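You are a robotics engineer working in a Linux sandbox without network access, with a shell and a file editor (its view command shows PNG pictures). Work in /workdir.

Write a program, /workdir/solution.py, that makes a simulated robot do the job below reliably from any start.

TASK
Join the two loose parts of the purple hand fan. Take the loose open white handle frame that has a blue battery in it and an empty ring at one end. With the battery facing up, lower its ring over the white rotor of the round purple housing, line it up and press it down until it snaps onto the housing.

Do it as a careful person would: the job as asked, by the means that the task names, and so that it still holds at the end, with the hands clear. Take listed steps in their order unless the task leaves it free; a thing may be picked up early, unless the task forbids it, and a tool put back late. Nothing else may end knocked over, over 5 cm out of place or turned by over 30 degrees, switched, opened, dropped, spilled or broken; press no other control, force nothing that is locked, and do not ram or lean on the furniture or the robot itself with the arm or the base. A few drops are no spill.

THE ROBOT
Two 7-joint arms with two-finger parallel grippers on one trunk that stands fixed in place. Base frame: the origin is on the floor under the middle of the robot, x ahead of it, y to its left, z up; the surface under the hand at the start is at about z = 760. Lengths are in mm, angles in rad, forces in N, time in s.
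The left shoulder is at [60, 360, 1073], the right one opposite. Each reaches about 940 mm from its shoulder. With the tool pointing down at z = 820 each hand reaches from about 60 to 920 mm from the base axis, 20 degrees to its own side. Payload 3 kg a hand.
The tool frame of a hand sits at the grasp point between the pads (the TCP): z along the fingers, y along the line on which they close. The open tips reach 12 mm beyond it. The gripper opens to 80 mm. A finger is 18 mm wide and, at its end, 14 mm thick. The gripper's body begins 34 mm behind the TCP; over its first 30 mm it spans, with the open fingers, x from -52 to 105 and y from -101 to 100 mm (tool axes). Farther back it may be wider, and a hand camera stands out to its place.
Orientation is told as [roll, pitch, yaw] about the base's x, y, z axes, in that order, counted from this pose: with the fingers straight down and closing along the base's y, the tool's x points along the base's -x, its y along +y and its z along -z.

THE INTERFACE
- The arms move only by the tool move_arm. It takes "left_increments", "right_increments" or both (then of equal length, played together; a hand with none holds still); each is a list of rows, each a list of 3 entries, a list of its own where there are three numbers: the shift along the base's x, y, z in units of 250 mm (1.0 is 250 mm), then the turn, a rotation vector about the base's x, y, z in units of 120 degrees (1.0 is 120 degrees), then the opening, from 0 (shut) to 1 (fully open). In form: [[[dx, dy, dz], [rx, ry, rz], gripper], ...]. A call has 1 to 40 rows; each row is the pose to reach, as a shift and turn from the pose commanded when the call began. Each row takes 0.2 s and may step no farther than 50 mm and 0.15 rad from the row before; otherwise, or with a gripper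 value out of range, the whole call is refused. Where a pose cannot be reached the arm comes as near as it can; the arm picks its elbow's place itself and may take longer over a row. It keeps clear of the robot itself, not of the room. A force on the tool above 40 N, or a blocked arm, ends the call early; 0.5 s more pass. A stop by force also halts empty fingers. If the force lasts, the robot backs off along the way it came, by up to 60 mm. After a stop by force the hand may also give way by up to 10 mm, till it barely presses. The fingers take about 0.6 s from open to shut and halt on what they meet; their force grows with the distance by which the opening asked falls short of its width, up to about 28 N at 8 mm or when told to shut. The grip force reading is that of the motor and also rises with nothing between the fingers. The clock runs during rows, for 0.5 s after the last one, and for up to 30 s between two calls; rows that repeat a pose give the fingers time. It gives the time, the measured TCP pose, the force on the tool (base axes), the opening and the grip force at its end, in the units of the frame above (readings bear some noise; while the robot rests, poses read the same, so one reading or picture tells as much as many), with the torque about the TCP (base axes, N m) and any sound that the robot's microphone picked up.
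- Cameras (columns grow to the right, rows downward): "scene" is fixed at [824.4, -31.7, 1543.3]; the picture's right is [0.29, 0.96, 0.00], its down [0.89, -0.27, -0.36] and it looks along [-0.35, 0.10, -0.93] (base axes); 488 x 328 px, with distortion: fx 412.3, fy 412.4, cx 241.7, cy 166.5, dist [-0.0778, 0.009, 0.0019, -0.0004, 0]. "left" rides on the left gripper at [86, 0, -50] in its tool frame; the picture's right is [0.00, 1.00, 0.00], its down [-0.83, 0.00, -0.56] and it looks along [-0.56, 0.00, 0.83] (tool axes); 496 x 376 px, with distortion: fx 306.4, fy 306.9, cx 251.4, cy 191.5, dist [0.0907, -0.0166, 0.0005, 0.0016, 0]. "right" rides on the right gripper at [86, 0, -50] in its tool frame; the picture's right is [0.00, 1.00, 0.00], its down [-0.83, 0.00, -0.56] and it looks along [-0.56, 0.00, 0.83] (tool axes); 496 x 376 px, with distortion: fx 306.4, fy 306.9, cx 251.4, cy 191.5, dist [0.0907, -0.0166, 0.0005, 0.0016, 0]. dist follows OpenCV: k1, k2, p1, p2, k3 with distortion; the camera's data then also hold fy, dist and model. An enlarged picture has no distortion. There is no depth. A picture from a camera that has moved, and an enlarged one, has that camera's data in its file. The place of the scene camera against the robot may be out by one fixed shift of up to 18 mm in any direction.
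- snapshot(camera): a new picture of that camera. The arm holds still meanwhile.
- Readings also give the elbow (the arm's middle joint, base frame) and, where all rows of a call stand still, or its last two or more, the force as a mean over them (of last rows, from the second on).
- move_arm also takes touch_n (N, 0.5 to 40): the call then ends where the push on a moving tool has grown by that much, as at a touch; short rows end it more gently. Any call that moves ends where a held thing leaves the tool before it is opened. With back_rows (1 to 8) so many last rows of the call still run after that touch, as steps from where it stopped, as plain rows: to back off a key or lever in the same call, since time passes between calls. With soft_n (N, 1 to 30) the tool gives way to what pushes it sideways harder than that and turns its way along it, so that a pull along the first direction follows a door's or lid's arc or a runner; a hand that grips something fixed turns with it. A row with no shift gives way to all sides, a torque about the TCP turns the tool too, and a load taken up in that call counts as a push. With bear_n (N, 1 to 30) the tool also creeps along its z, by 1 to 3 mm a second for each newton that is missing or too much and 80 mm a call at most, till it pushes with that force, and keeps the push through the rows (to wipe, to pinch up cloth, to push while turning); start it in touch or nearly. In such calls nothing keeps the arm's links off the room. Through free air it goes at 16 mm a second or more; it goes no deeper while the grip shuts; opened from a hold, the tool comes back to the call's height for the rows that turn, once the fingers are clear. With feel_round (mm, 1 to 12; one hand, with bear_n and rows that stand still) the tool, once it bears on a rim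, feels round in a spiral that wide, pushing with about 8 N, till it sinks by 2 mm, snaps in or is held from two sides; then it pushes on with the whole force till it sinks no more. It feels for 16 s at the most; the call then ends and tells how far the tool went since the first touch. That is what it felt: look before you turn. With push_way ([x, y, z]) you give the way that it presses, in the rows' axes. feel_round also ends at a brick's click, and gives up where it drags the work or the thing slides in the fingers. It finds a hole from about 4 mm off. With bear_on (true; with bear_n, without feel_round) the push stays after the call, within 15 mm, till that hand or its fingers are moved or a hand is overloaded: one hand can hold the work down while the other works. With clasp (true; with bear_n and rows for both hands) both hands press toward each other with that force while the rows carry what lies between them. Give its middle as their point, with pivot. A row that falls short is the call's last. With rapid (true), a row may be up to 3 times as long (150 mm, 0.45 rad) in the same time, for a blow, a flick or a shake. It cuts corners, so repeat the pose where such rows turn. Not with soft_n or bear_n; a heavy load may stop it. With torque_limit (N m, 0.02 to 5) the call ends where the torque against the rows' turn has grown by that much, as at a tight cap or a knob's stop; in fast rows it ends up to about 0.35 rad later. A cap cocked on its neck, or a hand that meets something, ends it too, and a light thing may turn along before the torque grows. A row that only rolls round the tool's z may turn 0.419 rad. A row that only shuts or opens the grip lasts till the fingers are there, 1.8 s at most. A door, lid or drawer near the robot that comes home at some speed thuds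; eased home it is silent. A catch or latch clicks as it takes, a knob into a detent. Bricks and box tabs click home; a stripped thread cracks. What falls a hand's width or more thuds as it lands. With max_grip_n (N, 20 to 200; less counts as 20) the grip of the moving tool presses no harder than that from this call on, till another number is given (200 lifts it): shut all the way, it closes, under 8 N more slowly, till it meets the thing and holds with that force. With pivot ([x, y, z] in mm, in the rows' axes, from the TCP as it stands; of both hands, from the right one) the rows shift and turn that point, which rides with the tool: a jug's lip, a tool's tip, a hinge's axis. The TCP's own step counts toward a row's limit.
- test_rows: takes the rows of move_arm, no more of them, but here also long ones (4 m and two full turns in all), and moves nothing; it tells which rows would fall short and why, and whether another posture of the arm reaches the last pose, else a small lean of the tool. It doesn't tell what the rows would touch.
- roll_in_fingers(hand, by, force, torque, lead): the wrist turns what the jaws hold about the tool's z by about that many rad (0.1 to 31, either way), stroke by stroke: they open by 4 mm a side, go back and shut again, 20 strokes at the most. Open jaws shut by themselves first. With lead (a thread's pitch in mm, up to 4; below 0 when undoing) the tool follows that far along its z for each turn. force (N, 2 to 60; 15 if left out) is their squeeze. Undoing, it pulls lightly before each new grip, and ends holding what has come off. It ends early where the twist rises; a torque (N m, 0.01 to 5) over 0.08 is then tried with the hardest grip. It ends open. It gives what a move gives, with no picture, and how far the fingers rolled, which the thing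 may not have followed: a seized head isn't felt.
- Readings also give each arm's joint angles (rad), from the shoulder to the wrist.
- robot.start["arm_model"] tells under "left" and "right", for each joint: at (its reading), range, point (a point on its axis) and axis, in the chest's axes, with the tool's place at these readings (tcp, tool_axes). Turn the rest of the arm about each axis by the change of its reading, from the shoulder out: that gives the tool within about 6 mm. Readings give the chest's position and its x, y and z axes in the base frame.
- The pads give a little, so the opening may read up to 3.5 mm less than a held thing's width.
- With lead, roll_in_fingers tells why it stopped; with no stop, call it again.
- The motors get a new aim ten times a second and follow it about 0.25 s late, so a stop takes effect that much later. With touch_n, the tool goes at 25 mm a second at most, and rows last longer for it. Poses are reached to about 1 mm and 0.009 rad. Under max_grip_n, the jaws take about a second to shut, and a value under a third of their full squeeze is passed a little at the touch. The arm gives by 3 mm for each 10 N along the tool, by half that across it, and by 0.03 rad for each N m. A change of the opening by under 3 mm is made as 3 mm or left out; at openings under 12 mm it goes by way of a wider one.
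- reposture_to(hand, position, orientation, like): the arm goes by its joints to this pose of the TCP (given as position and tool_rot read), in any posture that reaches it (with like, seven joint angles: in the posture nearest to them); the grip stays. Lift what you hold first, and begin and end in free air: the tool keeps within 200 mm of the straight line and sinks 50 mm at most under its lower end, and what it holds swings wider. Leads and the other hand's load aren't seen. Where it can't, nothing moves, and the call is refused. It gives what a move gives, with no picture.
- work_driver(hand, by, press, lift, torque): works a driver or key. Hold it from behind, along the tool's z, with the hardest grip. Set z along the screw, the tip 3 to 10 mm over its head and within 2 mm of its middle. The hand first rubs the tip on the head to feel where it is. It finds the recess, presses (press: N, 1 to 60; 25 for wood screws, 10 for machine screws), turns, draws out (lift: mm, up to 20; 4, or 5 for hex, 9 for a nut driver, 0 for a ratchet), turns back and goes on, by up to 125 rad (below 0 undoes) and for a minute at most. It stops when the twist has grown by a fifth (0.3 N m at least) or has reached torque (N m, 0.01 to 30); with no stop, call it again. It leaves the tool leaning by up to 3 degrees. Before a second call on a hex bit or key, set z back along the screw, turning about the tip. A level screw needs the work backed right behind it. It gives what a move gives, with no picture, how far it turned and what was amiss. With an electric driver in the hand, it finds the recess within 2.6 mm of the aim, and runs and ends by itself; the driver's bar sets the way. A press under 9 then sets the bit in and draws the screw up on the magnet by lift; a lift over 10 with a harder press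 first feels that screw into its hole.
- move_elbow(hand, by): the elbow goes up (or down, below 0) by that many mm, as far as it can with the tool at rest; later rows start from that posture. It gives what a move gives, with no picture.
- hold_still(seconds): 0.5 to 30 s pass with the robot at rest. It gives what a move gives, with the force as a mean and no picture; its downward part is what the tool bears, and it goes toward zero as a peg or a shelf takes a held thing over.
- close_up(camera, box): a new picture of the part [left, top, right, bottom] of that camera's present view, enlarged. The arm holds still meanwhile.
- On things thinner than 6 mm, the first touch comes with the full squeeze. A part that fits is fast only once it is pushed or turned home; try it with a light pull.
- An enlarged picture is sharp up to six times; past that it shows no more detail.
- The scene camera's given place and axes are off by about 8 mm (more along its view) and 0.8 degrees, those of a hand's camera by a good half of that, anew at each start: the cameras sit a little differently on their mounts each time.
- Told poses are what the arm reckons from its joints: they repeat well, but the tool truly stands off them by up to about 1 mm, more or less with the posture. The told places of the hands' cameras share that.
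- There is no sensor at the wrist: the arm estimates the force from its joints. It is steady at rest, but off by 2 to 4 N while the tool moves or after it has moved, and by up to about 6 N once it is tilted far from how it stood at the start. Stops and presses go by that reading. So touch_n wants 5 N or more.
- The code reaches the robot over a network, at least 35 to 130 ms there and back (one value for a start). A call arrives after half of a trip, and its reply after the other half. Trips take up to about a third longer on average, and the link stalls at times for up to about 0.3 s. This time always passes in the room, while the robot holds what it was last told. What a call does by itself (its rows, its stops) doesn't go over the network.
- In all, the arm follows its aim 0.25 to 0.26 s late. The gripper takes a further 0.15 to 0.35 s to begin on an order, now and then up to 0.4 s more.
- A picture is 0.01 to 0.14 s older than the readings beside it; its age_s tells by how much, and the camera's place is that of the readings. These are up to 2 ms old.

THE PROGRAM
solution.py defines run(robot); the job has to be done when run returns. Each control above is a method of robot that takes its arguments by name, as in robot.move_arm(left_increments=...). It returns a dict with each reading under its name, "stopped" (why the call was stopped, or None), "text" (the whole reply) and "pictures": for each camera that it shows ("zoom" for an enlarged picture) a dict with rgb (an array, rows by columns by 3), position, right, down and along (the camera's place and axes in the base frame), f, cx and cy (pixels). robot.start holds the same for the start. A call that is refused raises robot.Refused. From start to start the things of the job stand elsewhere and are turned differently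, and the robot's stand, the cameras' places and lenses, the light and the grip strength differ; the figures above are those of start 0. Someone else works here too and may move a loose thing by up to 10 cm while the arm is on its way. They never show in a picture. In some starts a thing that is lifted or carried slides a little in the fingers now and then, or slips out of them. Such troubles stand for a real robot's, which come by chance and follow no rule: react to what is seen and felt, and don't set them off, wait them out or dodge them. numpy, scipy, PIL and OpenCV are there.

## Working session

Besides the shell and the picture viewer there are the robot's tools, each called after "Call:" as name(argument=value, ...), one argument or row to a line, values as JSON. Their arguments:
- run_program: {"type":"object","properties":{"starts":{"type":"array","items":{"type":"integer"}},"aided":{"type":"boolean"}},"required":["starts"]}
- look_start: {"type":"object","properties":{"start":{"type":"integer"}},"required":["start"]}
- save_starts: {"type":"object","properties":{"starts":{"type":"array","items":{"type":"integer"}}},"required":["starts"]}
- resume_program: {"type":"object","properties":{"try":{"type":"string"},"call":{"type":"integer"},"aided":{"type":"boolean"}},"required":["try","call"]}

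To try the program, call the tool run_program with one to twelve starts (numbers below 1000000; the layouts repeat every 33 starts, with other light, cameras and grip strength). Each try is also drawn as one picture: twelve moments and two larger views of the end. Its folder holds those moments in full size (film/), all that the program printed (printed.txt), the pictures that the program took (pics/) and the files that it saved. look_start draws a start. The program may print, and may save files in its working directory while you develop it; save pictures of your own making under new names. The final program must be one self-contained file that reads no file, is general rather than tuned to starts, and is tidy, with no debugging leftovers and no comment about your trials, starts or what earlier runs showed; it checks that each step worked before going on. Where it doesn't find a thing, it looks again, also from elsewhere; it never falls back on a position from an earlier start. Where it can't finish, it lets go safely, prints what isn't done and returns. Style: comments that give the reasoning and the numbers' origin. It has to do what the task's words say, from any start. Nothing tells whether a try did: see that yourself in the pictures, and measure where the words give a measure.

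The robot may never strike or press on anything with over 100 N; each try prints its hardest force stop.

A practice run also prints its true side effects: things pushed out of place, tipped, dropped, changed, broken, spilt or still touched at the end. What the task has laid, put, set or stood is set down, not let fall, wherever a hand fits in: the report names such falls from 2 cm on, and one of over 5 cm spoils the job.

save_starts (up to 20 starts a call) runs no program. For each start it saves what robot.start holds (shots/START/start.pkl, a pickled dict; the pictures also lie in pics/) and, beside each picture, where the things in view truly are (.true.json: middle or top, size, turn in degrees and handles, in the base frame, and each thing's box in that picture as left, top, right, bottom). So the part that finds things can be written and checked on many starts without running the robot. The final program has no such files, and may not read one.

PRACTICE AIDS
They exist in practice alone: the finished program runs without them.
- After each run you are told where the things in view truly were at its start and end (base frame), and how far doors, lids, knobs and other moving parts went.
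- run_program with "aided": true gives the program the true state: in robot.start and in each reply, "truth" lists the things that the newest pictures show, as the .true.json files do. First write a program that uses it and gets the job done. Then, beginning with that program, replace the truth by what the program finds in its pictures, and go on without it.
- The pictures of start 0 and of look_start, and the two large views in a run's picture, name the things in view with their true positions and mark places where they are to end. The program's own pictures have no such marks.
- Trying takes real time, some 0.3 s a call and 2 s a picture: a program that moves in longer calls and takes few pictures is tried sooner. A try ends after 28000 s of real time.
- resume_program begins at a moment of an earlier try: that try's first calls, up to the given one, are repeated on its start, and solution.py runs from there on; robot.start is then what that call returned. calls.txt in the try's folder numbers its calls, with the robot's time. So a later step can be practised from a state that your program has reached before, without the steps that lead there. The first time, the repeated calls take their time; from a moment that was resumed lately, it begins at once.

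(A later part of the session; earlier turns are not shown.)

Call:
run_program(
  starts=[23,17,56,50],
  aided=true,
)

```text
start 23: the program ran to its end; ended at 400 s after 209 calls; force stops 0; side effects: none; picture: runs/038_start23/film.png
truly, at the start (base frame, mm): motor housing middle [705.0, -83.0, 773.0], turned 151.0 degrees; square hanging loop middle [593.0, -262.0, 761.0], turned 159.0 degrees; fan rotor middle [705.0, -83.0, 793.0], turned to 0.0 degrees (shut 0.0, open 360.0); screw tray middle [709.0, -396.0, 773.0], turned -131.0 degrees; battery cell middle [733.0, 3.0, 772.0], turned -135.0 degrees; motor plug middle [711.0, -22.0, 763.0], turned 139.0 degrees; screw tray middle [634.0, -443.0, 773.0], turned -129.0 degrees; motor lead middle [718.0, -44.0, 775.0]; round hanging loop middle [800.0, -147.0, 769.0], turned -115.0 degrees; cooling plate middle [751.0, -81.0, 762.0], turned 85.0 degrees; handle frame middle [757.0, -22.0, 771.0], turned -135.0 degrees; fan button middle [755.0, -44.0, 768.0], slid to -0.0 (shut 0.0, open 1.0); rear shell middle [879.0, -185.0, 793.0], turned -115.0 degrees; handle frame middle [879.0, -185.0, 781.0], turned -115.0 degrees; fan rotor middle [924.0, -206.0, 796.0], turned to -0.0 degrees (shut 0.0, open 360.0); long carton flap middle [664.0, 336.0, 648.0], turned to 215.6 degrees (shut 0.0, open 180.0)
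truly, at the end (base frame, mm): motor housing middle [705.0, -83.0, 776.0], turned 149.0 degrees; driver bit middle [504.0, -595.0, 778.0], turned to 0.0 degrees (shut 0.0, open 360.0); small screw middle [521.0, -524.0, 761.0], turned -149.0 degrees; small screw middle [521.0, -517.0, 761.0], turned 141.0 degrees; small screw middle [526.0, -507.0, 761.0], turned -124.0 degrees; driver lever middle [413.0, -550.0, 802.0], turned to -0.0 degrees (shut 0.0, open 7.0); screw tray middle [634.0, -443.0, 773.0], turned -129.0 degrees; electric screwdriver middle [405.0, -546.0, 778.0], turned -116.0 degrees; screw tray middle [709.0, -396.0, 773.0], turned -131.0 degrees; air speed tester middle [457.0, -821.0, 778.0], turned -135.0 degrees; rear shell middle [698.0, 587.0, 663.0], turned 135.0 degrees; rear shell middle [676.0, 635.0, 663.0], turned -45.0 degrees; square hanging loop middle [593.0, -262.0, 761.0], turned 159.0 degrees; rear shell middle [772.0, 516.0, 663.0], turned 135.0 degrees; rear shell middle [748.0, 563.0, 663.0], turned -45.0 degrees; rear shell middle [822.0, 493.0, 663.0], turned -44.0 degrees
truly, parts that move: fan rotor turns from 0 (shut) to 360 (open) degrees: 0 at the start, 0 to 0 on the way, 0 at the end; fan button slides from 0 (shut) to 1 (open) mm: -0 at the start, -0 to -0 on the way, -0 at the end; fan rotor turns from 0 (shut) to 360 (open) degrees: -0 at the start, -0 to -0 on the way, -0 at the end; long carton flap turns from 0 (shut) to 180 (open) degrees: 215.6 at the start, 215.6 to 215.6 on the way, 215.6 at the end; fan rotor turns from 0 (shut) to 360 (open) degrees: 0 at the start, 0 to 0.3 on the way, 0.3 at the end; driver bit turns from 0 (shut) to 360 (open) degrees: 0 at the start, 0 to 0 on the way, 0 at the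 end; driver lever turns from 0 (shut) to 7 (open) degrees: -0 at the start, -0 to -0 on the way, -0 at the end
LANDED -48 [0]
Trouble: dropped on purpose.
LANDED -50 [0]
Trouble: dropped on purpose.
LANDED -52 [0]
Trouble: dropped on purpose.
LANDED -54 [0]
Trouble: dropped on purpose.
Trouble: the right arm was stopped: stopped in row 6 (right hand): the held thing left the tool; the commanded pose is now the measured one.
The frame is snapped onto the housing.

start 17: the program ran to its end; ended at 606 s after 290 calls; force stops 0; side effects: none; picture: runs/038_start17/film.png
truly, at the start (base frame, mm): motor housing middle [796.0, -328.0, 773.0], turned -120.0 degrees; small screw middle [514.0, -485.0, 761.0], turned 16.0 degrees; square hanging loop middle [629.0, -297.0, 761.0], turned 159.0 degrees; small screw middle [521.0, -508.0, 761.0], turned 36.0 degrees; small screw middle [529.0, -513.0, 761.0], turned -109.0 degrees; small screw middle [525.0, -515.0, 761.0], turned -123.0 degrees; small screw middle [505.0, -516.0, 761.0], turned -159.0 degrees; small screw middle [530.0, -522.0, 761.0], turned 71.0 degrees; small screw middle [536.0, -523.0, 761.0], turned 28.0 degrees; small screw middle [518.0, -521.0, 761.0], turned -118.0 degrees; small screw middle [523.0, -524.0, 761.0], turned 50.0 degrees; small screw middle [527.0, -529.0, 761.0], turned -23.0 degrees; small screw middle [544.0, -528.0, 761.0], turned -67.0 degrees; small screw middle [504.0, -529.0, 761.0], turned 36.0 degrees; small screw middle [518.0, -533.0, 761.0], turned 115.0 degrees; small screw middle [527.0, -534.0, 761.0], turned 150.0 degrees
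truly, at the end (base frame, mm): motor housing middle [797.0, -328.0, 776.0], turned -121.0 degrees; driver bit middle [539.0, -630.0, 778.0], turned to 0.0 degrees (shut 0.0, open 360.0); small screw middle [556.0, -553.0, 761.0], turned 141.0 degrees; small screw middle [554.0, -538.0, 761.0], turned 91.0 degrees; small screw middle [552.0, -527.0, 761.0], turned -94.0 degrees; small screw middle [545.0, -539.0, 761.0], turned 81.0 degrees; small screw middle [544.0, -528.0, 761.0], turned -67.0 degrees; small screw middle [538.0, -534.0, 761.0], turned -6.0 degrees; small screw middle [537.0, -529.0, 761.0], turned 142.0 degrees; small screw middle [532.0, -542.0, 761.0], turned -166.0 degrees; small screw middle [536.0, -523.0, 761.0], turned 28.0 degrees; small screw middle [525.0, -536.0, 761.0], turned -26.0 degrees; small screw middle [527.0, -534.0, 761.0], turned 150.0 degrees; small screw middle [527.0, -529.0, 761.0], turned -23.0 degrees; small screw middle [530.0, -522.0, 761.0], turned 71.0 degrees; small screw middle [524.0, -543.0, 761.0], turned 126.0 degrees
truly, parts that move: fan rotor turns from 0 (shut) to 360 (open) degrees: 0 at the start, -0.2 to 0 on the way, -0.2 at the end; fan rotor turns from 0 (shut) to 360 (open) degrees: -0 at the start, -0 to -0 on the way, -0 at the end; fan button slides from 0 (shut) to 1 (open) mm: -0 at the start, -0 to -0 on the way, -0 at the end; driver lever turns from 0 (shut) to 7 (open) degrees: -0 at the start, -0 to -0 on the way, -0 at the end; driver bit turns from 0 (shut) to 360 (open) degrees: 0 at the start, 0 to 0 on the way, 0 at the end; fan rotor turns from 0 (shut) to 360 (open) degrees: -0 at the start, -0 to -0 on the way, -0 at the end; fan rotor turns from 0 (shut) to 360 (open) degrees: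 0 at the start, -0.2 to 0.2 on the way, 0.2 at the end; fan rotor turns from 0 (shut) to 360 (open) degrees: -0 at the start, -0.2 to -0 on the way, -0.2 at the end
LANDED -48 [0]
Trouble: dropped on purpose.
LANDED -50 [0]
Trouble: dropped on purpose.
LANDED -52 [0]
Trouble: dropped on purpose.
LANDED -54 [0]
Trouble: dropped on purpose.
LANDED -56 [0]
Trouble: dropped on purpose.
LANDED -58 [0]
Trouble: dropped on purpose.
The frame is snapped onto the housing.

start 56: the program ran to its end; ended at 576 s after 271 calls; force stops 0; side effects: none; picture: runs/038_start56/film.png
truly, at the start (base frame, mm): motor housing middle [705.0, -83.0, 773.0], turned 151.0 degrees; square hanging loop middle [593.0, -262.0, 761.0], turned 159.0 degrees; small screw middle [600.0, -429.0, 780.0], turned -48.0 degrees; small screw middle [593.0, -430.0, 780.0], turned -53.0 degrees; small screw middle [585.0, -431.0, 780.0], turned -77.0 degrees; small screw middle [608.0, -435.0, 780.0], turned -56.0 degrees; small screw middle [600.0, -436.0, 780.0], turned -75.0 degrees; small screw middle [593.0, -437.0, 780.0], turned -103.0 degrees; small screw middle [604.0, -439.0, 780.0], turned -117.0 degrees; small screw middle [586.0, -438.0, 780.0], turned -100.0 degrees; small screw middle [597.0, -440.0, 780.0], turned -72.0 degrees; small screw middle [615.0, -442.0, 780.0], turned -71.0 degrees; small screw middle [608.0, -443.0, 780.0], turned -112.0 degrees; small screw middle [590.0, -441.0, 780.0], turned -84.0 degrees; small screw middle [601.0, -443.0, 780.0], turned -127.0 degrees; handle screw middle [579.0, -439.0, 779.0], turned -135.0 degrees
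truly, at the end (base frame, mm): motor housing middle [705.0, -81.0, 776.0], turned 150.0 degrees; driver bit middle [504.0, -595.0, 778.0], turned to 0.0 degrees (shut 0.0, open 360.0); small screw middle [521.0, -524.0, 761.0], turned -149.0 degrees; small screw middle [521.0, -517.0, 761.0], turned 141.0 degrees; small screw middle [526.0, -507.0, 761.0], turned -124.0 degrees; driver lever middle [413.0, -550.0, 802.0], turned to -0.0 degrees (shut 0.0, open 7.0); screw tray middle [634.0, -443.0, 773.0], turned -129.0 degrees; electric screwdriver middle [405.0, -546.0, 778.0], turned -116.0 degrees; screw tray middle [709.0, -396.0, 773.0], turned -131.0 degrees; air speed tester middle [457.0, -821.0, 778.0], turned -135.0 degrees; square hanging loop middle [593.0, -262.0, 761.0], turned 159.0 degrees; long carton flap middle [664.0, 336.0, 648.0], turned to 215.6 degrees (shut 0.0, open 180.0)
truly, parts that move: fan rotor turns from 0 (shut) to 360 (open) degrees: 0 at the start, -0.2 to 0 on the way, -0.2 at the end; fan button slides from 0 (shut) to 1 (open) mm: -0 at the start, -0 to -0 on the way, -0 at the end; fan rotor turns from 0 (shut) to 360 (open) degrees: -0 at the start, -0 to -0 on the way, -0 at the end; long carton flap turns from 0 (shut) to 180 (open) degrees: 215.6 at the start, 215.6 to 215.6 on the way, 215.6 at the end; fan rotor turns from 0 (shut) to 360 (open) degrees: 0 at the start, 0 to 0 on the way, -0 at the end; fan rotor turns from 0 (shut) to 360 (open) degrees: -0.1 at the start, -0.1 to -0.1 on the way, -0.1 at the end; fan rotor turns from 0 (shut) to 360 (open) degrees: -0.2 at the start, -0.2 to -0.2 on the way, -0.2 at the end; driver bit turns from 0 (shut) to 360 (open) degrees: 0 at the start, 0 to 0 on the way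, 0 at the end
LANDED -48 [0]
Trouble: dropped on purpose.
LANDED -50 [0]
Trouble: dropped on purpose.
LANDED -52 [0]
Trouble: dropped on purpose.
LANDED -54 [0]
Trouble: dropped on purpose.
LANDED -56 [0]
Trouble: dropped on purpose.
LANDED -58 [0]
Trouble: dropped on purpose.
The frame is snapped onto the housing.

start 50: the program ran to its end; ended at 470 s after 254 calls; force stops 0; side effects: none; picture: runs/038_start50/film.png
truly, at the start (base frame, mm): motor housing middle [796.0, -328.0, 773.0], turned -120.0 degrees; direction slide middle [393.0, -558.0, 799.0], slid to 0.0 (shut 0.0, open 6.0); driver lever middle [448.0, -585.0, 802.0], turned to -0.0 degrees (shut 0.0, open 7.0); electric screwdriver middle [440.0, -581.0, 778.0], turned -116.0 degrees; square hanging loop middle [629.0, -297.0, 761.0], turned 159.0 degrees; screw tray middle [670.0, -479.0, 773.0], turned -129.0 degrees; driver bit middle [539.0, -630.0, 778.0], turned to 0.0 degrees (shut 0.0, open 360.0); battery cell middle [768.0, -32.0, 772.0], turned -135.0 degrees; motor plug middle [736.0, -321.0, 763.0], turned -132.0 degrees; handle frame middle [793.0, -57.0, 771.0], turned -135.0 degrees; screw tray middle [745.0, -431.0, 773.0], turned -131.0 degrees; motor lead middle [758.0, -314.0, 775.0]; fan rotor middle [796.0, -328.0, 793.0], turned to 0.0 degrees (shut 0.0, open 360.0); rear shell middle [299.0, -686.0, 793.0], turned -131.0 degrees; round hanging loop middle [232.0, -628.0, 769.0], turned -131.0 degrees; handle frame middle [299.0, -686.0, 781.0], turned -131.0 degrees
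truly, at the end (base frame, mm): motor housing middle [796.0, -328.0, 776.0], turned -121.0 degrees; driver bit middle [539.0, -630.0, 778.0], turned to 0.0 degrees (shut 0.0, open 360.0); small screw middle [556.0, -553.0, 761.0], turned 141.0 degrees; small screw middle [556.0, -560.0, 761.0], turned -149.0 degrees; small screw middle [554.0, -538.0, 761.0], turned 91.0 degrees; small screw middle [552.0, -527.0, 761.0], turned -94.0 degrees; small screw middle [545.0, -539.0, 761.0], turned 81.0 degrees; small screw middle [544.0, -528.0, 761.0], turned -67.0 degrees; small screw middle [538.0, -534.0, 761.0], turned -6.0 degrees; small screw middle [537.0, -529.0, 761.0], turned 142.0 degrees; small screw middle [532.0, -542.0, 761.0], turned -166.0 degrees; small screw middle [536.0, -523.0, 761.0], turned 28.0 degrees; small screw middle [525.0, -536.0, 761.0], turned -26.0 degrees; small screw middle [527.0, -534.0, 761.0], turned 150.0 degrees; small screw middle [527.0, -529.0, 761.0], turned -23.0 degrees; small screw middle [530.0, -522.0, 761.0], turned 71.0 degrees
truly, parts that move: direction slide slides from 0 (shut) to 6 (open) mm: 0 at the start, 0 to 0 on the way, 0 at the end; driver lever turns from 0 (shut) to 7 (open) degrees: -0 at the start, -0 to -0 on the way, -0 at the end; driver bit turns from 0 (shut) to 360 (open) degrees: 0 at the start, 0 to 0 on the way, 0 at the end; fan rotor turns from 0 (shut) to 360 (open) degrees: 0 at the start, -0.2 to 0 on the way, -0.2 at the end; fan rotor turns from 0 (shut) to 360 (open) degrees: 0 at the start, 0 to 0 on the way, 0 at the end; fan rotor turns from 0 (shut) to 360 (open) degrees: -0 at the start, -0 to -0 on the way, 0 at the end; fan button slides from 0 (shut) to 1 (open) mm: -0 at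 the start, -0 to -0 on the way, -0 at the end; fan rotor turns from 0 (shut) to 360 (open) degrees: -0.2 at the start, -0.2 to -0.2 on the way, -0.2 at the end
LANDED 48 [0]
Trouble: dropped on purpose.
LANDED 50 [0]
Trouble: dropped on purpose.
LANDED 52 [0]
Trouble: dropped on purpose.
LANDED 54 [0]
Trouble: dropped on purpose.
LANDED 56 [0]
Trouble: dropped on purpose.
LANDED 58 [0]
Trouble: dropped on purpose.
The frame is snapped onto the housing.
```

```bash
cd /workdir && cat dev/build.sh && wc -l dev/src/* && awk 'length>120 {print FILENAME": "FNR": "length}' dev/src/*.py
```

```text
#!/bin/bash
# usage: build.sh [extra files]  -> solution.py
cd /workdir; python - "$@" <<'P'
import glob,sys
parts=sorted(glob.glob('dev/src/p[0-9]_*.py'))+sys.argv[1:]
open('solution.py','w').write('\n\n'.join(open(f).read().rstrip('\n')+'\n' for f in parts))
P
python -m py_compile solution.py && wc -l solution.py
  165 dev/src/p1_view.py
  111 dev/src/p2_coarse.py
  251 dev/src/p3_fit.py
  197 dev/src/p4_arm.py
  143 dev/src/p5_map.py
  260 dev/src/p6_plan.py
  576 dev/src/p7_job.py
 1703 total
dev/src/p7_job.py: 244: 121
```

```bash
cd /workdir && cat dev/src/p1_view.py dev/src/p2_coarse.py
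```

```text
"""Join a hand fan's handle frame to its motor housing.

The program looks, plans and acts in a loop, so that it starts afresh from what it sees
whenever a part has been moved or has slipped. Lengths are mm, angles rad, forces N.
"""
from collections import namedtuple
from contextlib import suppress

import cv2
import numpy as np
from scipy import ndimage
from scipy.spatial.transform import Rotation

RAD = np.radians
UP = np.array([0., 0., 1.])
TABLE_Z = 760.0                   # as told; the pictures refine it

# Housing, measured from enlarged pictures. Its x axis points out through the notch in its
# wall, in which the frame's handle comes to lie.
RIM_IN, RIM_OUT, RIM_Z = 27.2, 29.5, 26.0
NOTCH_HALF, SILL_Z = RAD(40), 13.0    # half the notch's width, and the wall's height in it
ROTOR_R, ROTOR_Z = 20.5, 45.0
PLATE_WAY = RAD(-59)              # a cooling plate hangs on short leads on this side
LEAD_MIDDLE = (45, -10, 0)        # and the motor's plug on a longer one here

# Frame, measured likewise. Its origin is under the ring's middle, x runs along the handle.
RING_IN, RING_STEP, RING_OUT = 23.2, 26.0, 27.1
RING_FOOT, LEDGE_Z, RING_Z = 8.3, 14.0, 16.6
WALL_IN, WALL_OUT, WALL_Z = 15.2, 16.7, 13.0
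TAIL, BALANCE_AT = 130.5, 78.0
BATTERY_FROM, BATTERY_MIDDLE, BATTERY_TO, BATTERY_Z = 53.5, 86.0, 118.5, 21.0

Pose = namedtuple("Pose", "p R")  # a place and its axes (the columns of R)


class Trouble(Exception):
    """A step did not go as planned: look again and plan anew."""


class OutOfSight(Trouble):
    """No hand can bring its camera over a place."""


class DeadEnd(Trouble):
    """What was seen leaves no way to finish the job."""


def turn(axis, angle):
    return Rotation.from_rotvec(np.eye(3)["xyz".index(axis)] * angle).as_matrix()


def way(angle):
    return np.array([np.cos(angle), np.sin(angle), 0.])


def wrap(angle):
    return (angle + np.pi) % (2 * np.pi) - np.pi


def heading(pose):
    return np.arctan2(pose.R[1, 0], pose.R[0, 0])


def pitch_of(pose):
    return np.arcsin(-pose.R[2, 0])


def place(pose, points):
    return pose.p + np.asarray(points, float) @ pose.R.T


def chain(a, b):
    return Pose(place(a, b.p), a.R @ b.R)


def inverse(a):
    return Pose(-a.p @ a.R, a.R.T)


def circle(r, z, angles=np.linspace(0, 2 * np.pi, 48, endpoint=False)):
    return np.stack([r * np.cos(angles), r * np.sin(angles), np.full(len(angles), z)], -1)


def block(xs, ys, zs):
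    return np.array([[x, y, z] for x in xs for y in ys for z in zs], float)


def ramp(value, low, high):
    return np.clip((value - low) / (high - low), 0, 1)


# ------------------------------------------------------------------------------- pictures

class View:
    """A picture and its camera, whose axes are the picture's right, down and along."""

    def __init__(self, picture, side=None):
        self.side = side
        self.rgb = picture["rgb"].astype(np.float32)
        self.focal = np.array([picture["f"], picture.get("fy", picture["f"])])
        self.middle = np.array([picture["cx"], picture["cy"]])
        self.dist = picture.get("dist", np.zeros(5))
        axes = [picture[name] for name in ("right", "down", "along")]
        self.told = self.camera = Pose(np.array(picture["position"], float), np.array(axes, float).T)
        self.clear = np.ones(self.rgb.shape[:2], np.float32)

    def project(self, points):
        q = (np.asarray(points) - self.camera.p) @ self.camera.R
        # Points behind the camera are pushed far off the picture.
        xy = np.clip(q[..., :2] / np.maximum(q[..., 2:], 1e-3), -1.5, 1.5)
        x, y = xy[..., 0], xy[..., 1]
        k1, k2, p1, p2, k3 = self.dist
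        r2 = x * x + y * y
        gain = 1 + r2 * (k1 + r2 * (k2 + r2 * k3))
        bent = np.stack([x * gain + 2 * p1 * x * y + p2 * (r2 + 2 * x * x),
                         y * gain + 2 * p2 * x * y + p1 * (r2 + 2 * y * y)], -1)
        return self.middle + self.focal * bent

    @staticmethod
    def sample(image, pixels):
        return cv2.remap(image, pixels.astype(np.float32), None, cv2.INTER_LINEAR)

    def depth(self, points):
        return (points - self.camera.p) @ self.camera.R[:, 2]

    def sees(self, points):
        """The camera shows nothing that is nearer than about 20 mm."""
        return (self.sample(self.clear, self.project(points)[None])[0] > 0.99) & (self.depth(points) > 21)

    def lay_flat(self, grid, image=None):
        """The picture's colours at a grid of points, and where they are known."""
        pixels = self.project(grid)
        return (self.sample(self.rgb if image is None else image, pixels),
                self.sample(self.clear, pixels) > 0.99)

    def outline(self, points):
        """Mask of what a convex body with these corners covers."""
        mask = np.zeros(self.clear.shape, np.uint8)
        cv2.fillConvexPoly(mask, cv2.convexHull(np.round(self.project(points)).astype(np.int32)), 1)
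        return mask > 0

    def hide_fingers(self, tool, gap):
        for side in (1, -1):
            finger = block([-14, 12], side * (gap / 2 + np.array([-2, 34])), [-34, 15])
            self.clear[self.outline(place(tool, finger))] = 0

    def hide_frame(self, frame):
        def disc(r, heights):
            return self.outline(place(frame, np.concatenate([circle(r, z) for z in heights])))
        hole = disc(RING_IN - 0.5, [RING_FOOT]) & disc(RING_IN - 0.5, [RING_Z])
        self.clear[disc(RING_OUT + 0.6, [RING_FOOT, RING_Z]) & ~hole] = 0
        self.clear[self.outline(place(frame, block([20, TAIL], [-18, 18], [0, WALL_Z])))] = 0


def level_grid(middle, half, cell, z):
    """Points of a level rectangle; rows go along y, columns along x."""
    half = np.broadcast_to(half, 2)
    x, y = np.meshgrid(*(m + np.arange(-h, h + cell / 2, cell) for m, h in zip(middle, half)))
    return np.stack([x, y, np.full_like(x, z)], -1)


def tints(rgb):
    """Log ratios red/green and blue/green: light and shade leave them alone."""
    logs = np.log(rgb + 8)
    return logs[..., 0] - logs[..., 1], logs[..., 2] - logs[..., 1]
# ------------------------------------------------------------- rough search, seen from above

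SEARCH_CELL = 2.0


def around(image, radius):
    """For every cell, the image's values at 16 places on a circle round it."""
    shifts = circle(radius / SEARCH_CELL, 0, np.arange(16) * np.pi / 8)
    return np.array([cv2.warpAffine(image, np.array([[1, 0, -x], [0, 1, -y]]), image.shape[::-1])
                     for x, y, _ in shifts])


def blur(image, mm):
    return cv2.GaussianBlur(image, (0, 0), mm / SEARCH_CELL)


def peaks(score, least):
    """The best cells, each at least 20 mm from a better one."""
    found = []
    score = score.copy()
    while len(found) < 8 and score.max() > least:
        row, column = np.unravel_index(score.argmax(), score.shape)
        found.append((float(score[row, column]), (row, column)))
        cv2.circle(score, (int(column), int(row)), int(20 / SEARCH_CELL), 0, -1)
    return found


def housing_guesses(view, middle, half, table):
    """(score, pose) of white rotors that stand in a darker, purple ring on the green mat."""
    lift = 32                                     # between the rim and the rotor's top
    grid = level_grid(middle, half, SEARCH_CELL, table + lift)
    rgb, known = view.lay_flat(grid)
    rgb *= known[..., None]
    light = rgb.mean(-1)
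    red, blue = tints(rgb)
    core, core_red, core_blue = blur(light, 7) + 1, blur(red, 7), blur(blue, 7)
    gap = 1 - np.sort(around(light, 23), 0)[11] / core
    beyond = 1 - np.sort(around(light, 37), 0)[11] / core
    # Colours are judged against the rotor's, which cancels the camera's cast.
    bluer = around(blue, 25).mean(0) - core_blue
    redder = around(red, 25).mean(0) - core_red
    green = np.minimum(core_red - around(red, 44) - 0.12, core_blue - around(blue, 44) + 0.05)
    mat = np.sort(green, 0)[10]
    score = (np.clip(gap, 0, 1) * ramp(beyond, 0.1, 0.3) * ramp(bluer, 0, 0.12)
             * ramp(redder, -0.25, -0.08) * ramp(mat, -0.06, 0.02) * ramp(core, 70, 140)
             * ramp(-np.hypot(core_red, core_blue), -0.35, -0.2))
    return [(value, Pose(grid[at] - lift * UP, np.eye(3))) for value, at in peaks(score, 0.03)]


def blueness(rgb):
    """About 1.5 on the battery, near 0 on white and purple, below 0 on the mat."""
    red, blue = tints(rgb)
    return np.minimum(blue - red, 3 * blue)


def frame_guesses(view, middle, half, table):
    """(score, pose) of white rings with green inside that have a blue battery beside them."""
    grid = level_grid(middle, half, SEARCH_CELL, table + RING_Z)
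    rgb, known = view.lay_flat(grid)
    rgb *= known[..., None]
    light = rgb.mean(-1)
    red, blue = tints(rgb)
    darker = np.maximum(blur(light, 7), around(light, 34))
    contrast = np.clip(1 - darker / (around(light, 25) + 1), -0.1, 0.5).mean(0)
    score = contrast * ramp(-blur(red + blue, 7), 0.05, 0.2)

    angles = RAD(np.arange(0, 360, 2))
    along = np.arange(BATTERY_FROM + 6, BATTERY_TO - 5, 4)
    strips = [block(along, ys, [0]) for ys in ([-5, 0, 5], [-17, -15], [15, 17])]
    guesses = []
    for value, at in peaks(score, 0.15):
        lines = [grid[at] + np.array([strip @ turn("z", a).T for a in angles]) for strip in strips]
        core, left, right = (blueness(view.lay_flat(points)[0]).mean(1) for points in lines)
        battery = core - np.maximum(np.maximum(left, right), 0)
        k = battery.argmax()
        if battery[k] > 0.25:
            guesses.append((value * ramp(battery[k], 0, 0.8),
                            Pose(grid[at] - RING_Z * UP, turn("z", angles[k]))))
    return sorted(guesses, key=lambda guess: -guess[0])


def frame_by_battery(view, last, half, table):
    """A frame within half of its last pose, found by its blue bar however it leans; or None.

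    Gives the pose as if it lay flat and, in case it stands on its side, the side (+1 or -1 along
    y) to which its floor faces. That is where the white wall shows beside the bar.
    """
    middle = place(last, [BATTERY_MIDDLE, 0, 0])
    grid = level_grid(middle, half, 1, table + BATTERY_Z)
    rgb, known = view.lay_flat(grid)
    blue = blueness(rgb) * known
    bars = []
    # The ground beyond the table is blue as well, but paler.
    for least in (0.5, 0.8, 1.1, 1.4):
        mask = cv2.morphologyEx((blue > least).astype(np.uint8), cv2.MORPH_CLOSE, np.ones((3, 3)))
        mask = cv2.morphologyEx(mask, cv2.MORPH_OPEN, np.ones((3, 3)))
        for outline in cv2.findContours(mask, cv2.RETR_LIST, cv2.CHAIN_APPROX_SIMPLE)[0]:
            centre, (a, b), angle = cv2.minAreaRect(outline)
            if 52 < max(a, b) < 75 and 3 < min(a, b) < 28 and cv2.contourArea(outline) > 0.65 * a * b:
                bars.append((grid[0, 0] + [*centre, 0], min(a, b), RAD(angle + 90 * (b > a))))
        if bars:
            break
    else:
        return None
    centre, width, angle = min(bars, key=lambda bar: np.linalg.norm(bar[0] - middle))
    # A fall turns the frame by less than a quarter turn, which tells ring from tail.
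    bar = Pose(centre, turn("z", heading(last) + wrap(2 * (angle - heading(last))) / 2))
    beside = block(np.arange(-30, 31, 3), width / 2 + np.array([3, 5, 7]), [0])
    side = max((1, -1), key=lambda k: view.lay_flat(place(bar, k * beside)[None])[0].min(-1).mean())
    origin = [-BATTERY_MIDDLE, side * max(BATTERY_Z - width - 2, 0) / 2, -BATTERY_Z]
    return Pose(place(bar, origin), bar.R), side
```

```bash
cd /workdir && cat dev/src/p3_fit.py dev/src/p4_arm.py
```

```text
# ------------------------------------------------------------------- fitting outlines closely
# Both parts have narrow, level top faces that are lighter than what lies beside them. An edge
# model has rows (point, outward), where outward leads from such a face across its edge.

def arc_edge(r, z, outward, *spans):
    """Arcs given in degrees from the part's x axis, on both of its sides."""
    angles = RAD(np.concatenate([np.arange(a, b, 3.) for a, b in spans]))
    angles = np.r_[angles, -angles]
    return np.stack([circle(r, z, angles), circle(outward, 0, angles)], 1)


def side_edge(xs, y, z, outward):
    """Lines along the part's x axis, on both of its sides."""
    return np.array([[[x, side * y, z], [0, side * outward, 0]] for x in xs for side in (1, -1)], float)


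RIM_EDGES = np.concatenate([arc_edge(RIM_IN, RIM_Z, -1, (44, 180)), arc_edge(RIM_OUT, RIM_Z, 1, (44, 180))])
NOTCH_EDGES = np.array([[r * way(side * NOTCH_HALF) + RIM_Z * UP, way(side * (NOTCH_HALF - np.pi / 2))]
                        for r in np.linspace(RIM_IN + 0.6, RIM_OUT - 0.4, 6) for side in (1, -1)])
RING_EDGES = np.concatenate([arc_edge(RING_IN, RING_Z, -1, (22, 180)),
                             arc_edge(RING_STEP, RING_Z, 1, (18, 34), (80, 122), (152, 176)),
                             arc_edge(RING_OUT, RING_Z, 1, (44, 54), (129, 143))])
WALL_XS = np.r_[28:42:3, 52:95:3]              # clips widen the walls between these stretches
FRAME_EDGES = np.concatenate([arc_edge(RING_IN, RING_Z, -1, (22, 180)), side_edge(WALL_XS, WALL_OUT, WALL_Z, 1),
                              side_edge(WALL_XS, WALL_IN, WALL_Z, -1)])
LEDGE_EDGES = arc_edge(RING_OUT, LEDGE_Z, 1, (60, 180))

Fit = namedtuple("Fit", "pose share count")   # share of the count of visible points that fit


def nudge(pose, step, pivot):
    """The pose shifted by step[:3] and turned by step[3:] about pivot, all in its own axes."""
    R = Rotation.from_rotvec(step[3:6]).as_matrix()
    return chain(pose, Pose(step[:3] + pivot - R @ pivot, R))


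def lightness(view, sigma):
    """Red plus blue: high on white and on purple, low on the green mat."""
    return cv2.GaussianBlur(view.rgb[..., 0] + view.rgb[..., 2], (0, 0), sigma) + 20


def pixels_per_mm(view, point):
    return view.focal[0] / view.depth(point)


def edge_contrast(view, light, places, points, outward):
    """With the points set at each of the places: how much lighter it is just inside than outside."""
    def read(some):
        inside, outside = (view.project(some[:, None] + points + k * outward) for k in (-0.9, 0.9))
        a, b = view.sample(light, inside), view.sample(light, outside)
        seen = np.minimum(view.sample(view.clear, inside), view.sample(view.clear, outside)) > 0.99
        return np.clip((a - b) / (a + b + 1), -0.15, 0.15) * seen
    return np.concatenate([read(places[k:k + 200]) for k in range(0, len(places), 200)])     # to spare memory


def search_pose(view, edges, pose, spans):
    """The best of all shifts (up to spans[:3]) and turns (spans[3:]) about the top face."""
    edges = edges[::max(1, len(edges) // 90) | 1]
    pivot = edges[0, 0] * UP
    light = lightness(view, 0.4 * pixels_per_mm(view, place(pose, pivot)) + 0.3)
    strides = (1.0, 1.0, 2.0, RAD(3), RAD(3), RAD(1))
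    ticks = [np.linspace(-s, s, 2 * int(np.ceil(s / d)) + 1) for s, d in zip(spans, strides)]
    shifts = block(*ticks[:3]) @ pose.R.T
    best = (-np.inf, pose)
    for angles in block(*ticks[3:]):
        turned = nudge(pose, np.r_[0, 0, 0, angles], pivot)
        contrast = edge_contrast(view, light, shifts, place(turned, edges[:, 0]), edges[:, 1] @ turned.R.T)
        score = contrast.sum(1) - np.abs(angles).sum() / 5
        if score.max() > best[0]:
            best = (score.max(), Pose(turned.p + shifts[score.argmax()], turned.R))
    return best[1]


def find_edges(view, light, pose, edges, reach):
    """Per model point: its pixel, the edge's normal, how far off the real edge is, and if found."""
    points, outward = place(pose, edges[:, 0]), edges[:, 1] @ pose.R.T
    pixels = view.project(points)
    tangent = view.project(points + 0.1 * np.cross(pose.R[:, 2], outward)) - pixels
    tangent /= np.linalg.norm(tangent, axis=1, keepdims=True) + 1e-9
    normal = tangent[:, ::-1] * [-1, 1]               # seen from above, this points outward
    offsets = np.linspace(-reach - 1, reach + 1, 8 * int(reach + 1) + 1)
    spacing = offsets[1] - offsets[0]
    line = pixels[:, None] + offsets[:, None] * normal[:, None]
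    profile = sum(view.sample(light, line + k * tangent[:, None]) for k in (-1, 0, 1))
    drop = -ndimage.gaussian_filter1d(profile, 0.4 / spacing, 1, order=1) / spacing
    drop /= profile.max(1, keepdims=True) + 1
    is_peak = (drop[:, 1:-1] >= drop[:, :-2]) & (drop[:, 1:-1] > drop[:, 2:])
    k = np.argmax(is_peak * drop[:, 1:-1] * np.exp(-(offsets[1:-1] / reach) ** 2), 1) + 1
    rows = np.arange(len(k))
    before, at, after = drop[rows, k - 1], drop[rows, k], drop[rows, k + 1]
    offset = offsets[k] + spacing * np.clip((before - after) / (2 * (before - 2 * at + after) - 1e-9), -1, 1)
    return pixels, normal, offset, is_peak[rows, k - 1] & (at > 0.012)


def fit_pose(view, edges, pose, spread, expected=None):
    """Robust least squares on the edges; spread is how far the pose may be from the expected."""
    pivot = edges[0, 0] * UP
    expected = expected or pose
    scale = pixels_per_mm(view, place(pose, pivot))
    light = lightness(view, max(0.6, 0.15 * scale))
    points, outward = place(pose, edges[:, 0]), edges[:, 1] @ pose.R.T
    edges = edges[view.sees(points - outward) & view.sees(points + 1.5 * outward)]
    if len(edges) < 30:
        return Fit(pose, 0., len(edges))
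    off = chain(inverse(expected), pose)
    # The seventh unknown: by how many pixels light faces look wider than they are.
    step = np.r_[place(off, pivot) - pivot, Rotation.from_matrix(off.R).as_rotvec(), 0]
    stiffness = np.diag(1 / np.square([*spread, 0.4]))
    for reach in (1.2, 1.0, 0.7, 0.5, 0.4, 0.4):
        reach = max(reach * scale, 1.5)
        pose = nudge(expected, step, pivot)
        pixels, normal, offset, found = find_edges(view, light, pose, edges, reach)
        slopes = np.array([np.sum((view.project(place(nudge(expected, step + 1e-4 * d, pivot), edges[:, 0]))
                                   - pixels) * normal, 1) / 1e-4 + d[6] for d in np.eye(7)]).T
        offset -= step[6]
        change = np.zeros(7)
        for _ in range(4):
            miss = offset - slopes @ change
            # Neighbouring points err alike, so each counts as if it were 0.6 mm uncertain.
            weight = found / (1 + (2.5 * miss / reach) ** 2) / (0.6 * scale) ** 2
            change = np.linalg.solve(slopes.T * weight @ slopes + stiffness,
                                     slopes.T * weight @ offset - stiffness @ step)
        step = step + change
    fitting = found & (np.abs(offset - slopes @ change) < max(0.25 * scale, 0.7))
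    return Fit(nudge(expected, step, pivot), fitting.mean(), len(edges))


def past_rotor(view, housing, edges):
    """The edges that the rotor does not hide from this camera."""
    eye = place(inverse(housing), view.camera.p)
    points = edges[:, 0]
    free = np.ones(len(edges), bool)
    # Toward its top the blades are narrow and mostly leave the view free.
    for z, radius in np.linspace((RIM_Z, ROTOR_R + 2), (ROTOR_Z, ROTOR_R - 5), 5):
        crossing = points + (eye - points) * ((z - points[:, 2]) / (eye[2] - points[:, 2]))[:, None]
        free &= np.hypot(crossing[:, 0], crossing[:, 1]) > radius
    return edges[free]


def search_notch(view, guess, shift):
    """From straight above: the place and turn at which the rim fits, and the sill in its notch."""
    light = lightness(view, 0.4 * pixels_per_mm(view, guess.p) + 0.3)
    angles = RAD(np.arange(0, 360, 4))
    across = np.arange(-shift - 2, shift + 2.5)
    places = guess.p + block(across, across, np.arange(-shift, shift + 1, 2))
    outer, inner, sill = (edge_contrast(view, light, places, circle(r, z, angles), circle(out, 0, angles))
                          for r, z, out in ((RIM_OUT, RIM_Z, 1), (RIM_IN, RIM_Z, -1), (RIM_OUT, SILL_Z, 1)))
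    rim = outer + inner / 2
    width = int(2 * NOTCH_HALF / angles[1]) | 1
    score = rim.sum(1, keepdims=True) + width * ndimage.uniform_filter1d(sill - rim, width, 1, mode="wrap")
    at, k = np.unravel_index(score.argmax(), score.shape)
    return Pose(places[at], turn("z", angles[k]))


def fit_housing(view, guess, shift, from_above=False):
    """The standing housing, up to shift from the guess; None if it is not there.

    The notch shows well only from straight above; seen from elsewhere, the guess keeps its turn.
    """
    if from_above:
        pose = search_notch(view, guess, shift)
    else:
        pose = search_pose(view, past_rotor(view, guess, RIM_EDGES), guess, (shift + 2, shift + 2, shift, 0, 0, 0))
    edges, spread = past_rotor(view, pose, RIM_EDGES), (shift, shift, shift, 0.003, 0.003, 0.05)
    pose = fit_pose(view, edges, pose, spread, Pose(guess.p, pose.R)).pose
    if from_above:
        pose = search_pose(view, NOTCH_EDGES, pose, (0, 0, 0, 0, 0, RAD(8)))
        edges = np.concatenate([edges, NOTCH_EDGES])
    fit = fit_pose(view, edges, pose, spread, Pose(guess.p, pose.R))
    return fit if fit.share > 0.62 and fit.count > 45 else None


def fit_frame(view, guess, shift, tilt, edges=None):
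    """The frame, up to shift and tilt from the guess; None if it is not there."""
    if edges is None:
        # The ledge round the ring is its outline, except where its side faces the camera.
        sight = unit(place(inverse(guess), view.camera.p))
        edges = np.concatenate([FRAME_EDGES, LEDGE_EDGES[LEDGE_EDGES[:, 1] @ sight < 0.2]])
    pose = search_pose(view, edges, guess, (shift + 2, shift + 2, shift, 0, tilt, RAD(3)))
    fit = fit_pose(view, edges, pose, (shift, shift, shift, 0.003 + tilt / 2, 0.003 + tilt, 0.05), guess)
    return fit if fit.share > 0.5 and fit.count > 80 else None


def fit_held_frame(view, guess):
    """The ring in front of the camera. The jaws let it slide and tip, but not roll or swing."""
    spread = (5, 3, 5, 0.01, 0.1, 0.01)
    fit = fit_pose(view, RING_EDGES, guess, spread)
    for spans in ((4, 3, 4, 0, RAD(3), 0), (12, 1, 24, 0, RAD(21), 0)):
        if fit.share < 0.75:
            other = fit_pose(view, RING_EDGES, search_pose(view, RING_EDGES, guess, spans), spread)
            fit = max(fit, other, key=lambda f: f.share * f.count)
    return fit if fit.share > 0.45 and fit.count > 55 else None      # the rotor may hide half of it


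class Mounts:
    """How the hand cameras truly sit and how high the table is, from all sightings so far.

    A part that stands still must come out at one place from every side. That is linear in the
    cameras' small shifts and turns, the table's height and the places of the parts.
    """

    def __init__(self):
        self.offsets = {"left": np.zeros(6), "right": np.zeros(6)}
        self.table = TABLE_Z
        self.sightings = []

    def correct(self, view):
        view.camera = nudge(view.told, self.offsets[view.side], np.zeros(3))
        return view

    def knows(self, side):
        return any(seen[0][0] == side for seen in self.sightings)

    def margin(self, side):
        """How far off a part may seem in this hand's pictures: three times the told error at first."""
        return 7 if self.knows(side) else 15

    def learn(self, views, poses, height):
        """Take in one part's poses as fitted in several views; height is that of its top face."""
        self.sightings.append([(view.side, view.told, place(inverse(view.camera), pose.p + height * UP), height)
                               for view, pose in zip(views, poses)])
        n = 13 + 2 * len(self.sightings)
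        # Told errors of a hand camera: about 4.5 mm, more along its view, and 0.45 degrees.
        errors = [3.5, 3.5, 5.5, 0.005, 0.005, 0.005]
        rows = [np.eye(13, n) / np.r_[errors, errors, 1.][:, None]]
        values = [np.zeros(13)]
        for k, seen in enumerate(self.sightings):
            for side, told, point, top in seen:
                row = np.zeros((3, n))
                at = 6 * (side == "right")
                row[:, at:at + 6] = np.hstack([-np.eye(3), np.cross(np.eye(3), point)])
                row[:, [13 + 2 * k, 14 + 2 * k, 12]] = told.R.T
                # Distance comes from apparent size and is less sure than direction.
                distance = np.linalg.norm(point)
                ray = np.outer(point, point) / distance ** 2
                weight = (np.eye(3) - ray) / 0.4 + ray / (0.3 + 0.004 * distance)
                rows.append(weight @ row)
                values.append(weight @ (point + (told.p - (TABLE_Z + top) * UP) @ told.R))
        rows, values = np.vstack(rows), np.concatenate(values)
        solution = np.linalg.lstsq(rows, values, rcond=None)[0]
        if np.abs(rows @ solution - values)[-3 * len(views):].max() > 5:
            self.sightings.pop()
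            raise Trouble("a part moved between two pictures")
        self.offsets = {"left": solution[:6], "right": solution[6:12]}
        self.table = TABLE_Z + solution[12]
        yaws = np.array([heading(chain(chain(self.correct_told(view), inverse(view.camera)), pose))
                         for view, pose in zip(views, poses)])
        return Pose(np.r_[solution[-2:], self.table], turn("z", np.angle(np.exp(1j * yaws).sum())))

    def correct_told(self, view):
        return nudge(view.told, self.offsets[view.side], np.zeros(3))
# ---------------------------------------------------------------------------------- the arms

TOOL_DOWN = np.diag([-1., 1., -1.])
CAMERA_AT = np.array([86., 0., -50.])          # in the tool's axes
CAMERA_SLANT = np.arctan2(0.5613, 0.8277)      # a pitch of this much makes it look straight down
CAMERA_AXES = np.array([[0, 1, 0], [-0.8277, 0, -0.5613], [-0.5613, 0, 0.8277]]).T
FINGER_TIP = 12.0


class Stance(namedtuple("Stance", "p yaw pitch")):
    """A pose of the hand. Its camera looks along yaw; pitch leans the wrist that way."""

    @property
    def pose(self):
        return Pose(self.p, turn("z", self.yaw) @ turn("y", self.pitch) @ TOOL_DOWN)

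    def raised(self, mm):
        return self._replace(p=self.p + mm * UP)


def stance_of(pose):
    R = pose.R @ TOOL_DOWN
    return Stance(pose.p, np.arctan2(-R[0, 1], R[1, 1]), np.arctan2(-R[2, 0], R[2, 2]))


def looking_at(point, distance, yaw, pitch):
    """The stance that has the point in the middle of the hand camera's picture."""
    R = Stance(point, yaw, pitch).pose.R
    return Stance(point - R @ (CAMERA_AT + distance * CAMERA_AXES[:, 2]), yaw, pitch)


def unit(vector):
    return vector / (np.linalg.norm(vector) + 1e-9)


def corner(a, b, opposite):
    """The angle between two sides of a triangle."""
    return np.arccos(np.clip((a * a + b * b - opposite * opposite) / (2 * a * b), -1, 1))


def between(a, b, share):
    return Stance(*(x + (y - x) * share for x, y in zip(a, b)))


def path_through(stances, stride):
    """Steps short enough for one row each, without the first stance."""
    path = []
    for a, b in zip(stances, stances[1:]):
        steps = max(np.linalg.norm(b.p - a.p) / stride, np.hypot(b.yaw - a.yaw, b.pitch - a.pitch) / 0.13)
        n = int(np.ceil(steps - 1e-6))
        path += [between(a, b, k / n) for k in range(1, n + 1)]
    return path or [stances[-1]]


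class Arm:
    # From the arm model: shoulder to elbow and elbow to wrist, the angles of the links' axes to
    # these lines, and the wrist's offsets across and along the tool.
    UPPER, FORE, UPPER_ANGLE, FORE_ANGLE = 326.6, 392.8, 0.255, 0.212
    WRIST_ACROSS, WRIST_ALONG = 88.0, 207.0
    LONGEST = 713.0                            # a little short of the straight arm

    def __init__(self, robot, side):
        self.robot, self.side, self.reading = robot, side, robot.start
        model = robot.start["arm_model"][side]
        chest = Pose(np.array(robot.start["chest position"]), np.array(robot.start["chest axes"]).T)
        self.shoulder = place(chest, model["point"][0])
        self.roll_range = model["range"][6]
        # One arm is the other's mirror image: its joints 1, 3, 5 and 7 count the other way round.
        self.sense = np.sign(model["axis"][0][2])
        self.opening = min(self.read("finger_gap"), 80.)
        self.heard_snap = False
        self.adopt_reading()

    def read(self, name):
        return self.reading[f"{self.side}_{name}"]

    @property
    def tool(self):
        R = Rotation.from_euler("xyz", self.read("tool_rot")).as_matrix() @ TOOL_DOWN
        return Pose(np.array(self.read("position"), float), R)

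    def azimuth(self, point):
        return np.arctan2(*(point - self.shoulder)[1::-1])

    def adopt_reading(self):
        """After a stop the pose last commanded is about where the hand stands."""
        self.aim = stance_of(self.tool)
        near = self.azimuth(self.aim.p) - self.sense * self.read("joint angles")[6]
        self.aim = self.aim._replace(yaw=near + wrap(self.aim.yaw - near))
        self.commanded, self.settled = self.tool, False

    def posture(self, stance):
        """With the elbow on top: the distance from shoulder to wrist, and the seven joints."""
        R = stance.pose.R
        flange = stance.p - self.WRIST_ALONG * R[:, 2]
        across = way(self.azimuth(flange))
        for _ in range(5):
            reach = flange - self.WRIST_ACROSS * across - self.shoulder
            stretch = np.linalg.norm(reach)
            rise = np.arcsin(reach[2] / stretch)
            slope = rise - corner(self.FORE, stretch, self.UPPER) - self.FORE_ANGLE
            forearm = np.cos(slope) * unit(reach * [1, 1, 0]) + np.sin(slope) * UP
            across = unit(forearm - forearm @ R[:, 2] * R[:, 2])
        upper = np.pi / 2 - rise - corner(self.UPPER, stretch, self.FORE) - self.UPPER_ANGLE
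        elbow_axis, wrist_axis = np.cross(UP, forearm), np.cross(forearm, R[:, 2])
        twist = np.arctan2(np.cross(elbow_axis, wrist_axis) @ forearm, elbow_axis @ wrist_axis)
        middle = np.mean(self.roll_range)
        roll = middle + wrap(self.sense * np.arctan2(across @ R[:, 1], -across @ R[:, 0]) - middle)
        return stretch, [self.sense * np.arctan2(reach[1], reach[0]), upper, 0., np.pi / 2 - slope - upper,
                         self.sense * twist, np.arccos(forearm @ R[:, 2]), roll]

    def strain(self, stance):
        """0 for an easy pose, more for an awkward one, infinite out of reach."""
        stretch, joints = self.posture(stance)
        # Each hand keeps to its side of the parked other one; a straight wrist turns wildly.
        if (stretch > self.LONGEST or stance.p[1] * np.sign(self.shoulder[1]) < -210
                or joints[5] < 0.3 or abs(joints[4]) > 1.4):
            return np.inf
        # Near the last joint's stop the elbow has to swing aside.
        at_stop = max(self.roll_range[0] + 0.1 - joints[6], joints[6] - self.roll_range[1] + 0.1, 0)
        return max(stretch - 695, 0) / 6 + 8 * at_stop + 10 * max(0.1 - joints[1], 0)

    def reaches(self, stance):
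        """Less strict than strain(), so that a planned pose still passes after a small correction."""
        stretch, joints = self.posture(stance)
        return stretch < self.LONGEST + 4 and joints[5] > 0.1

    def unwound(self, stance, sequel=None):
        """The same stance, its yaw counted so that the wrist's stop is not in the way to it or its sequel."""
        sequel = sequel or stance
        near = self.azimuth(sequel.p) - self.sense * self.posture(sequel)[1][6]
        return stance._replace(yaw=near + wrap(stance.yaw - near))

    def facing(self, stance):
        """The same stance, its yaw counted so that the hand turns to it the short way."""
        return stance._replace(yaw=self.aim.yaw + wrap(stance.yaw - self.aim.yaw))

    def within_reach(self, stance):
        excess = self.posture(stance)[0] - self.LONGEST
        return stance._replace(p=stance.p - max(excess, 0) * way(self.azimuth(stance.p)))

    def route(self, goal, height):
        """Up to the height, across, and down to the goal."""
        start, end = (s.raised(max(height - s.p[2], 0)) for s in (self.aim, goal))
        via = [end]
        if abs(end.yaw - start.yaw) > 1:
            # A wide turn is made with the hand upright, which keeps the wrist bent.
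            via = [between(start, end, k)._replace(pitch=0.) for k in (0.25, 0.75)] + via
        return [start, *[self.within_reach(s) for s in path_through([start] + via, 40)], goal]

    def travel(self, goal, height, **options):
        stop = self.move(*self.route(goal, height), **options)
        if stop:
            raise Trouble(f"the {self.side} arm stopped on its way: {stop}")
        if self.is_twisted() and self.strain(goal) < 0.5:
            self.reading = self.robot.move_elbow(hand=self.side, by=150)

    def is_twisted(self):
        """Whether the elbow has swung aside, where the posture above no longer holds."""
        return abs(self.read("joint angles")[2]) > 0.7

    def reposture(self, stance):
        self.reading = self.robot.reposture_to(
            hand=self.side, position=list(stance.p), orientation=[0., stance.pitch, wrap(stance.yaw)],
            like=[float(angle) for angle in self.posture(stance)[1]])
        self.adopt_reading()

    def play(self, stances, opening, **options):
        rows = [[list((s.p - self.commanded.p) / 250),
                 list(Rotation.from_matrix(s.pose.R @ self.commanded.R.T).as_rotvec() / RAD(120)),
                 opening / 80] for s in stances]
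        # A stop may leave the hand rolled aside, which can take more than one row to undo.
        first = np.array(rows[0][1])
        extra = int(np.linalg.norm(first) * RAD(120) / 0.145)
        rows = [[[0, 0, 0], list(first * (k + 1) / (extra + 1)), opening / 80] for k in range(extra)] + rows
        self.reading = self.robot.move_arm(**{self.side + "_increments": rows}, **options)
        self.opening, self.aim, self.commanded = opening, stances[-1], stances[-1].pose
        fell_short = "out of reach" in self.reading["text"]
        if self.reading["stopped"] or fell_short:
            self.adopt_reading()
        elif not self.settled and np.linalg.norm(self.read("ft_force")) < 3.5:
            # The reading at a stop is some mm off; the end of the next free move tells it exactly.
            if np.linalg.norm(self.tool.p - self.commanded.p) > 1:
                self.commanded = self.tool
            self.settled = True
        self.heard_snap |= "snap" in str(self.reading.get("heard"))
        return self.reading["stopped"] or ("out of reach" if fell_short else None)

    def move(self, *stances, opening=None, stride=45., **options):
        """Go through the stances; returns why the arm stopped early, or None."""
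        path = path_through((self.aim, *stances), stride)
        path.append(path[-1])                     # the arm follows late, so the last row is repeated
        for k in range(0, len(path), 20):         # 20 rows stay within half a turn
            stop = self.play(path[k:k + 20], self.opening if opening is None else opening, **options)
            if stop:
                return stop
        return None
```

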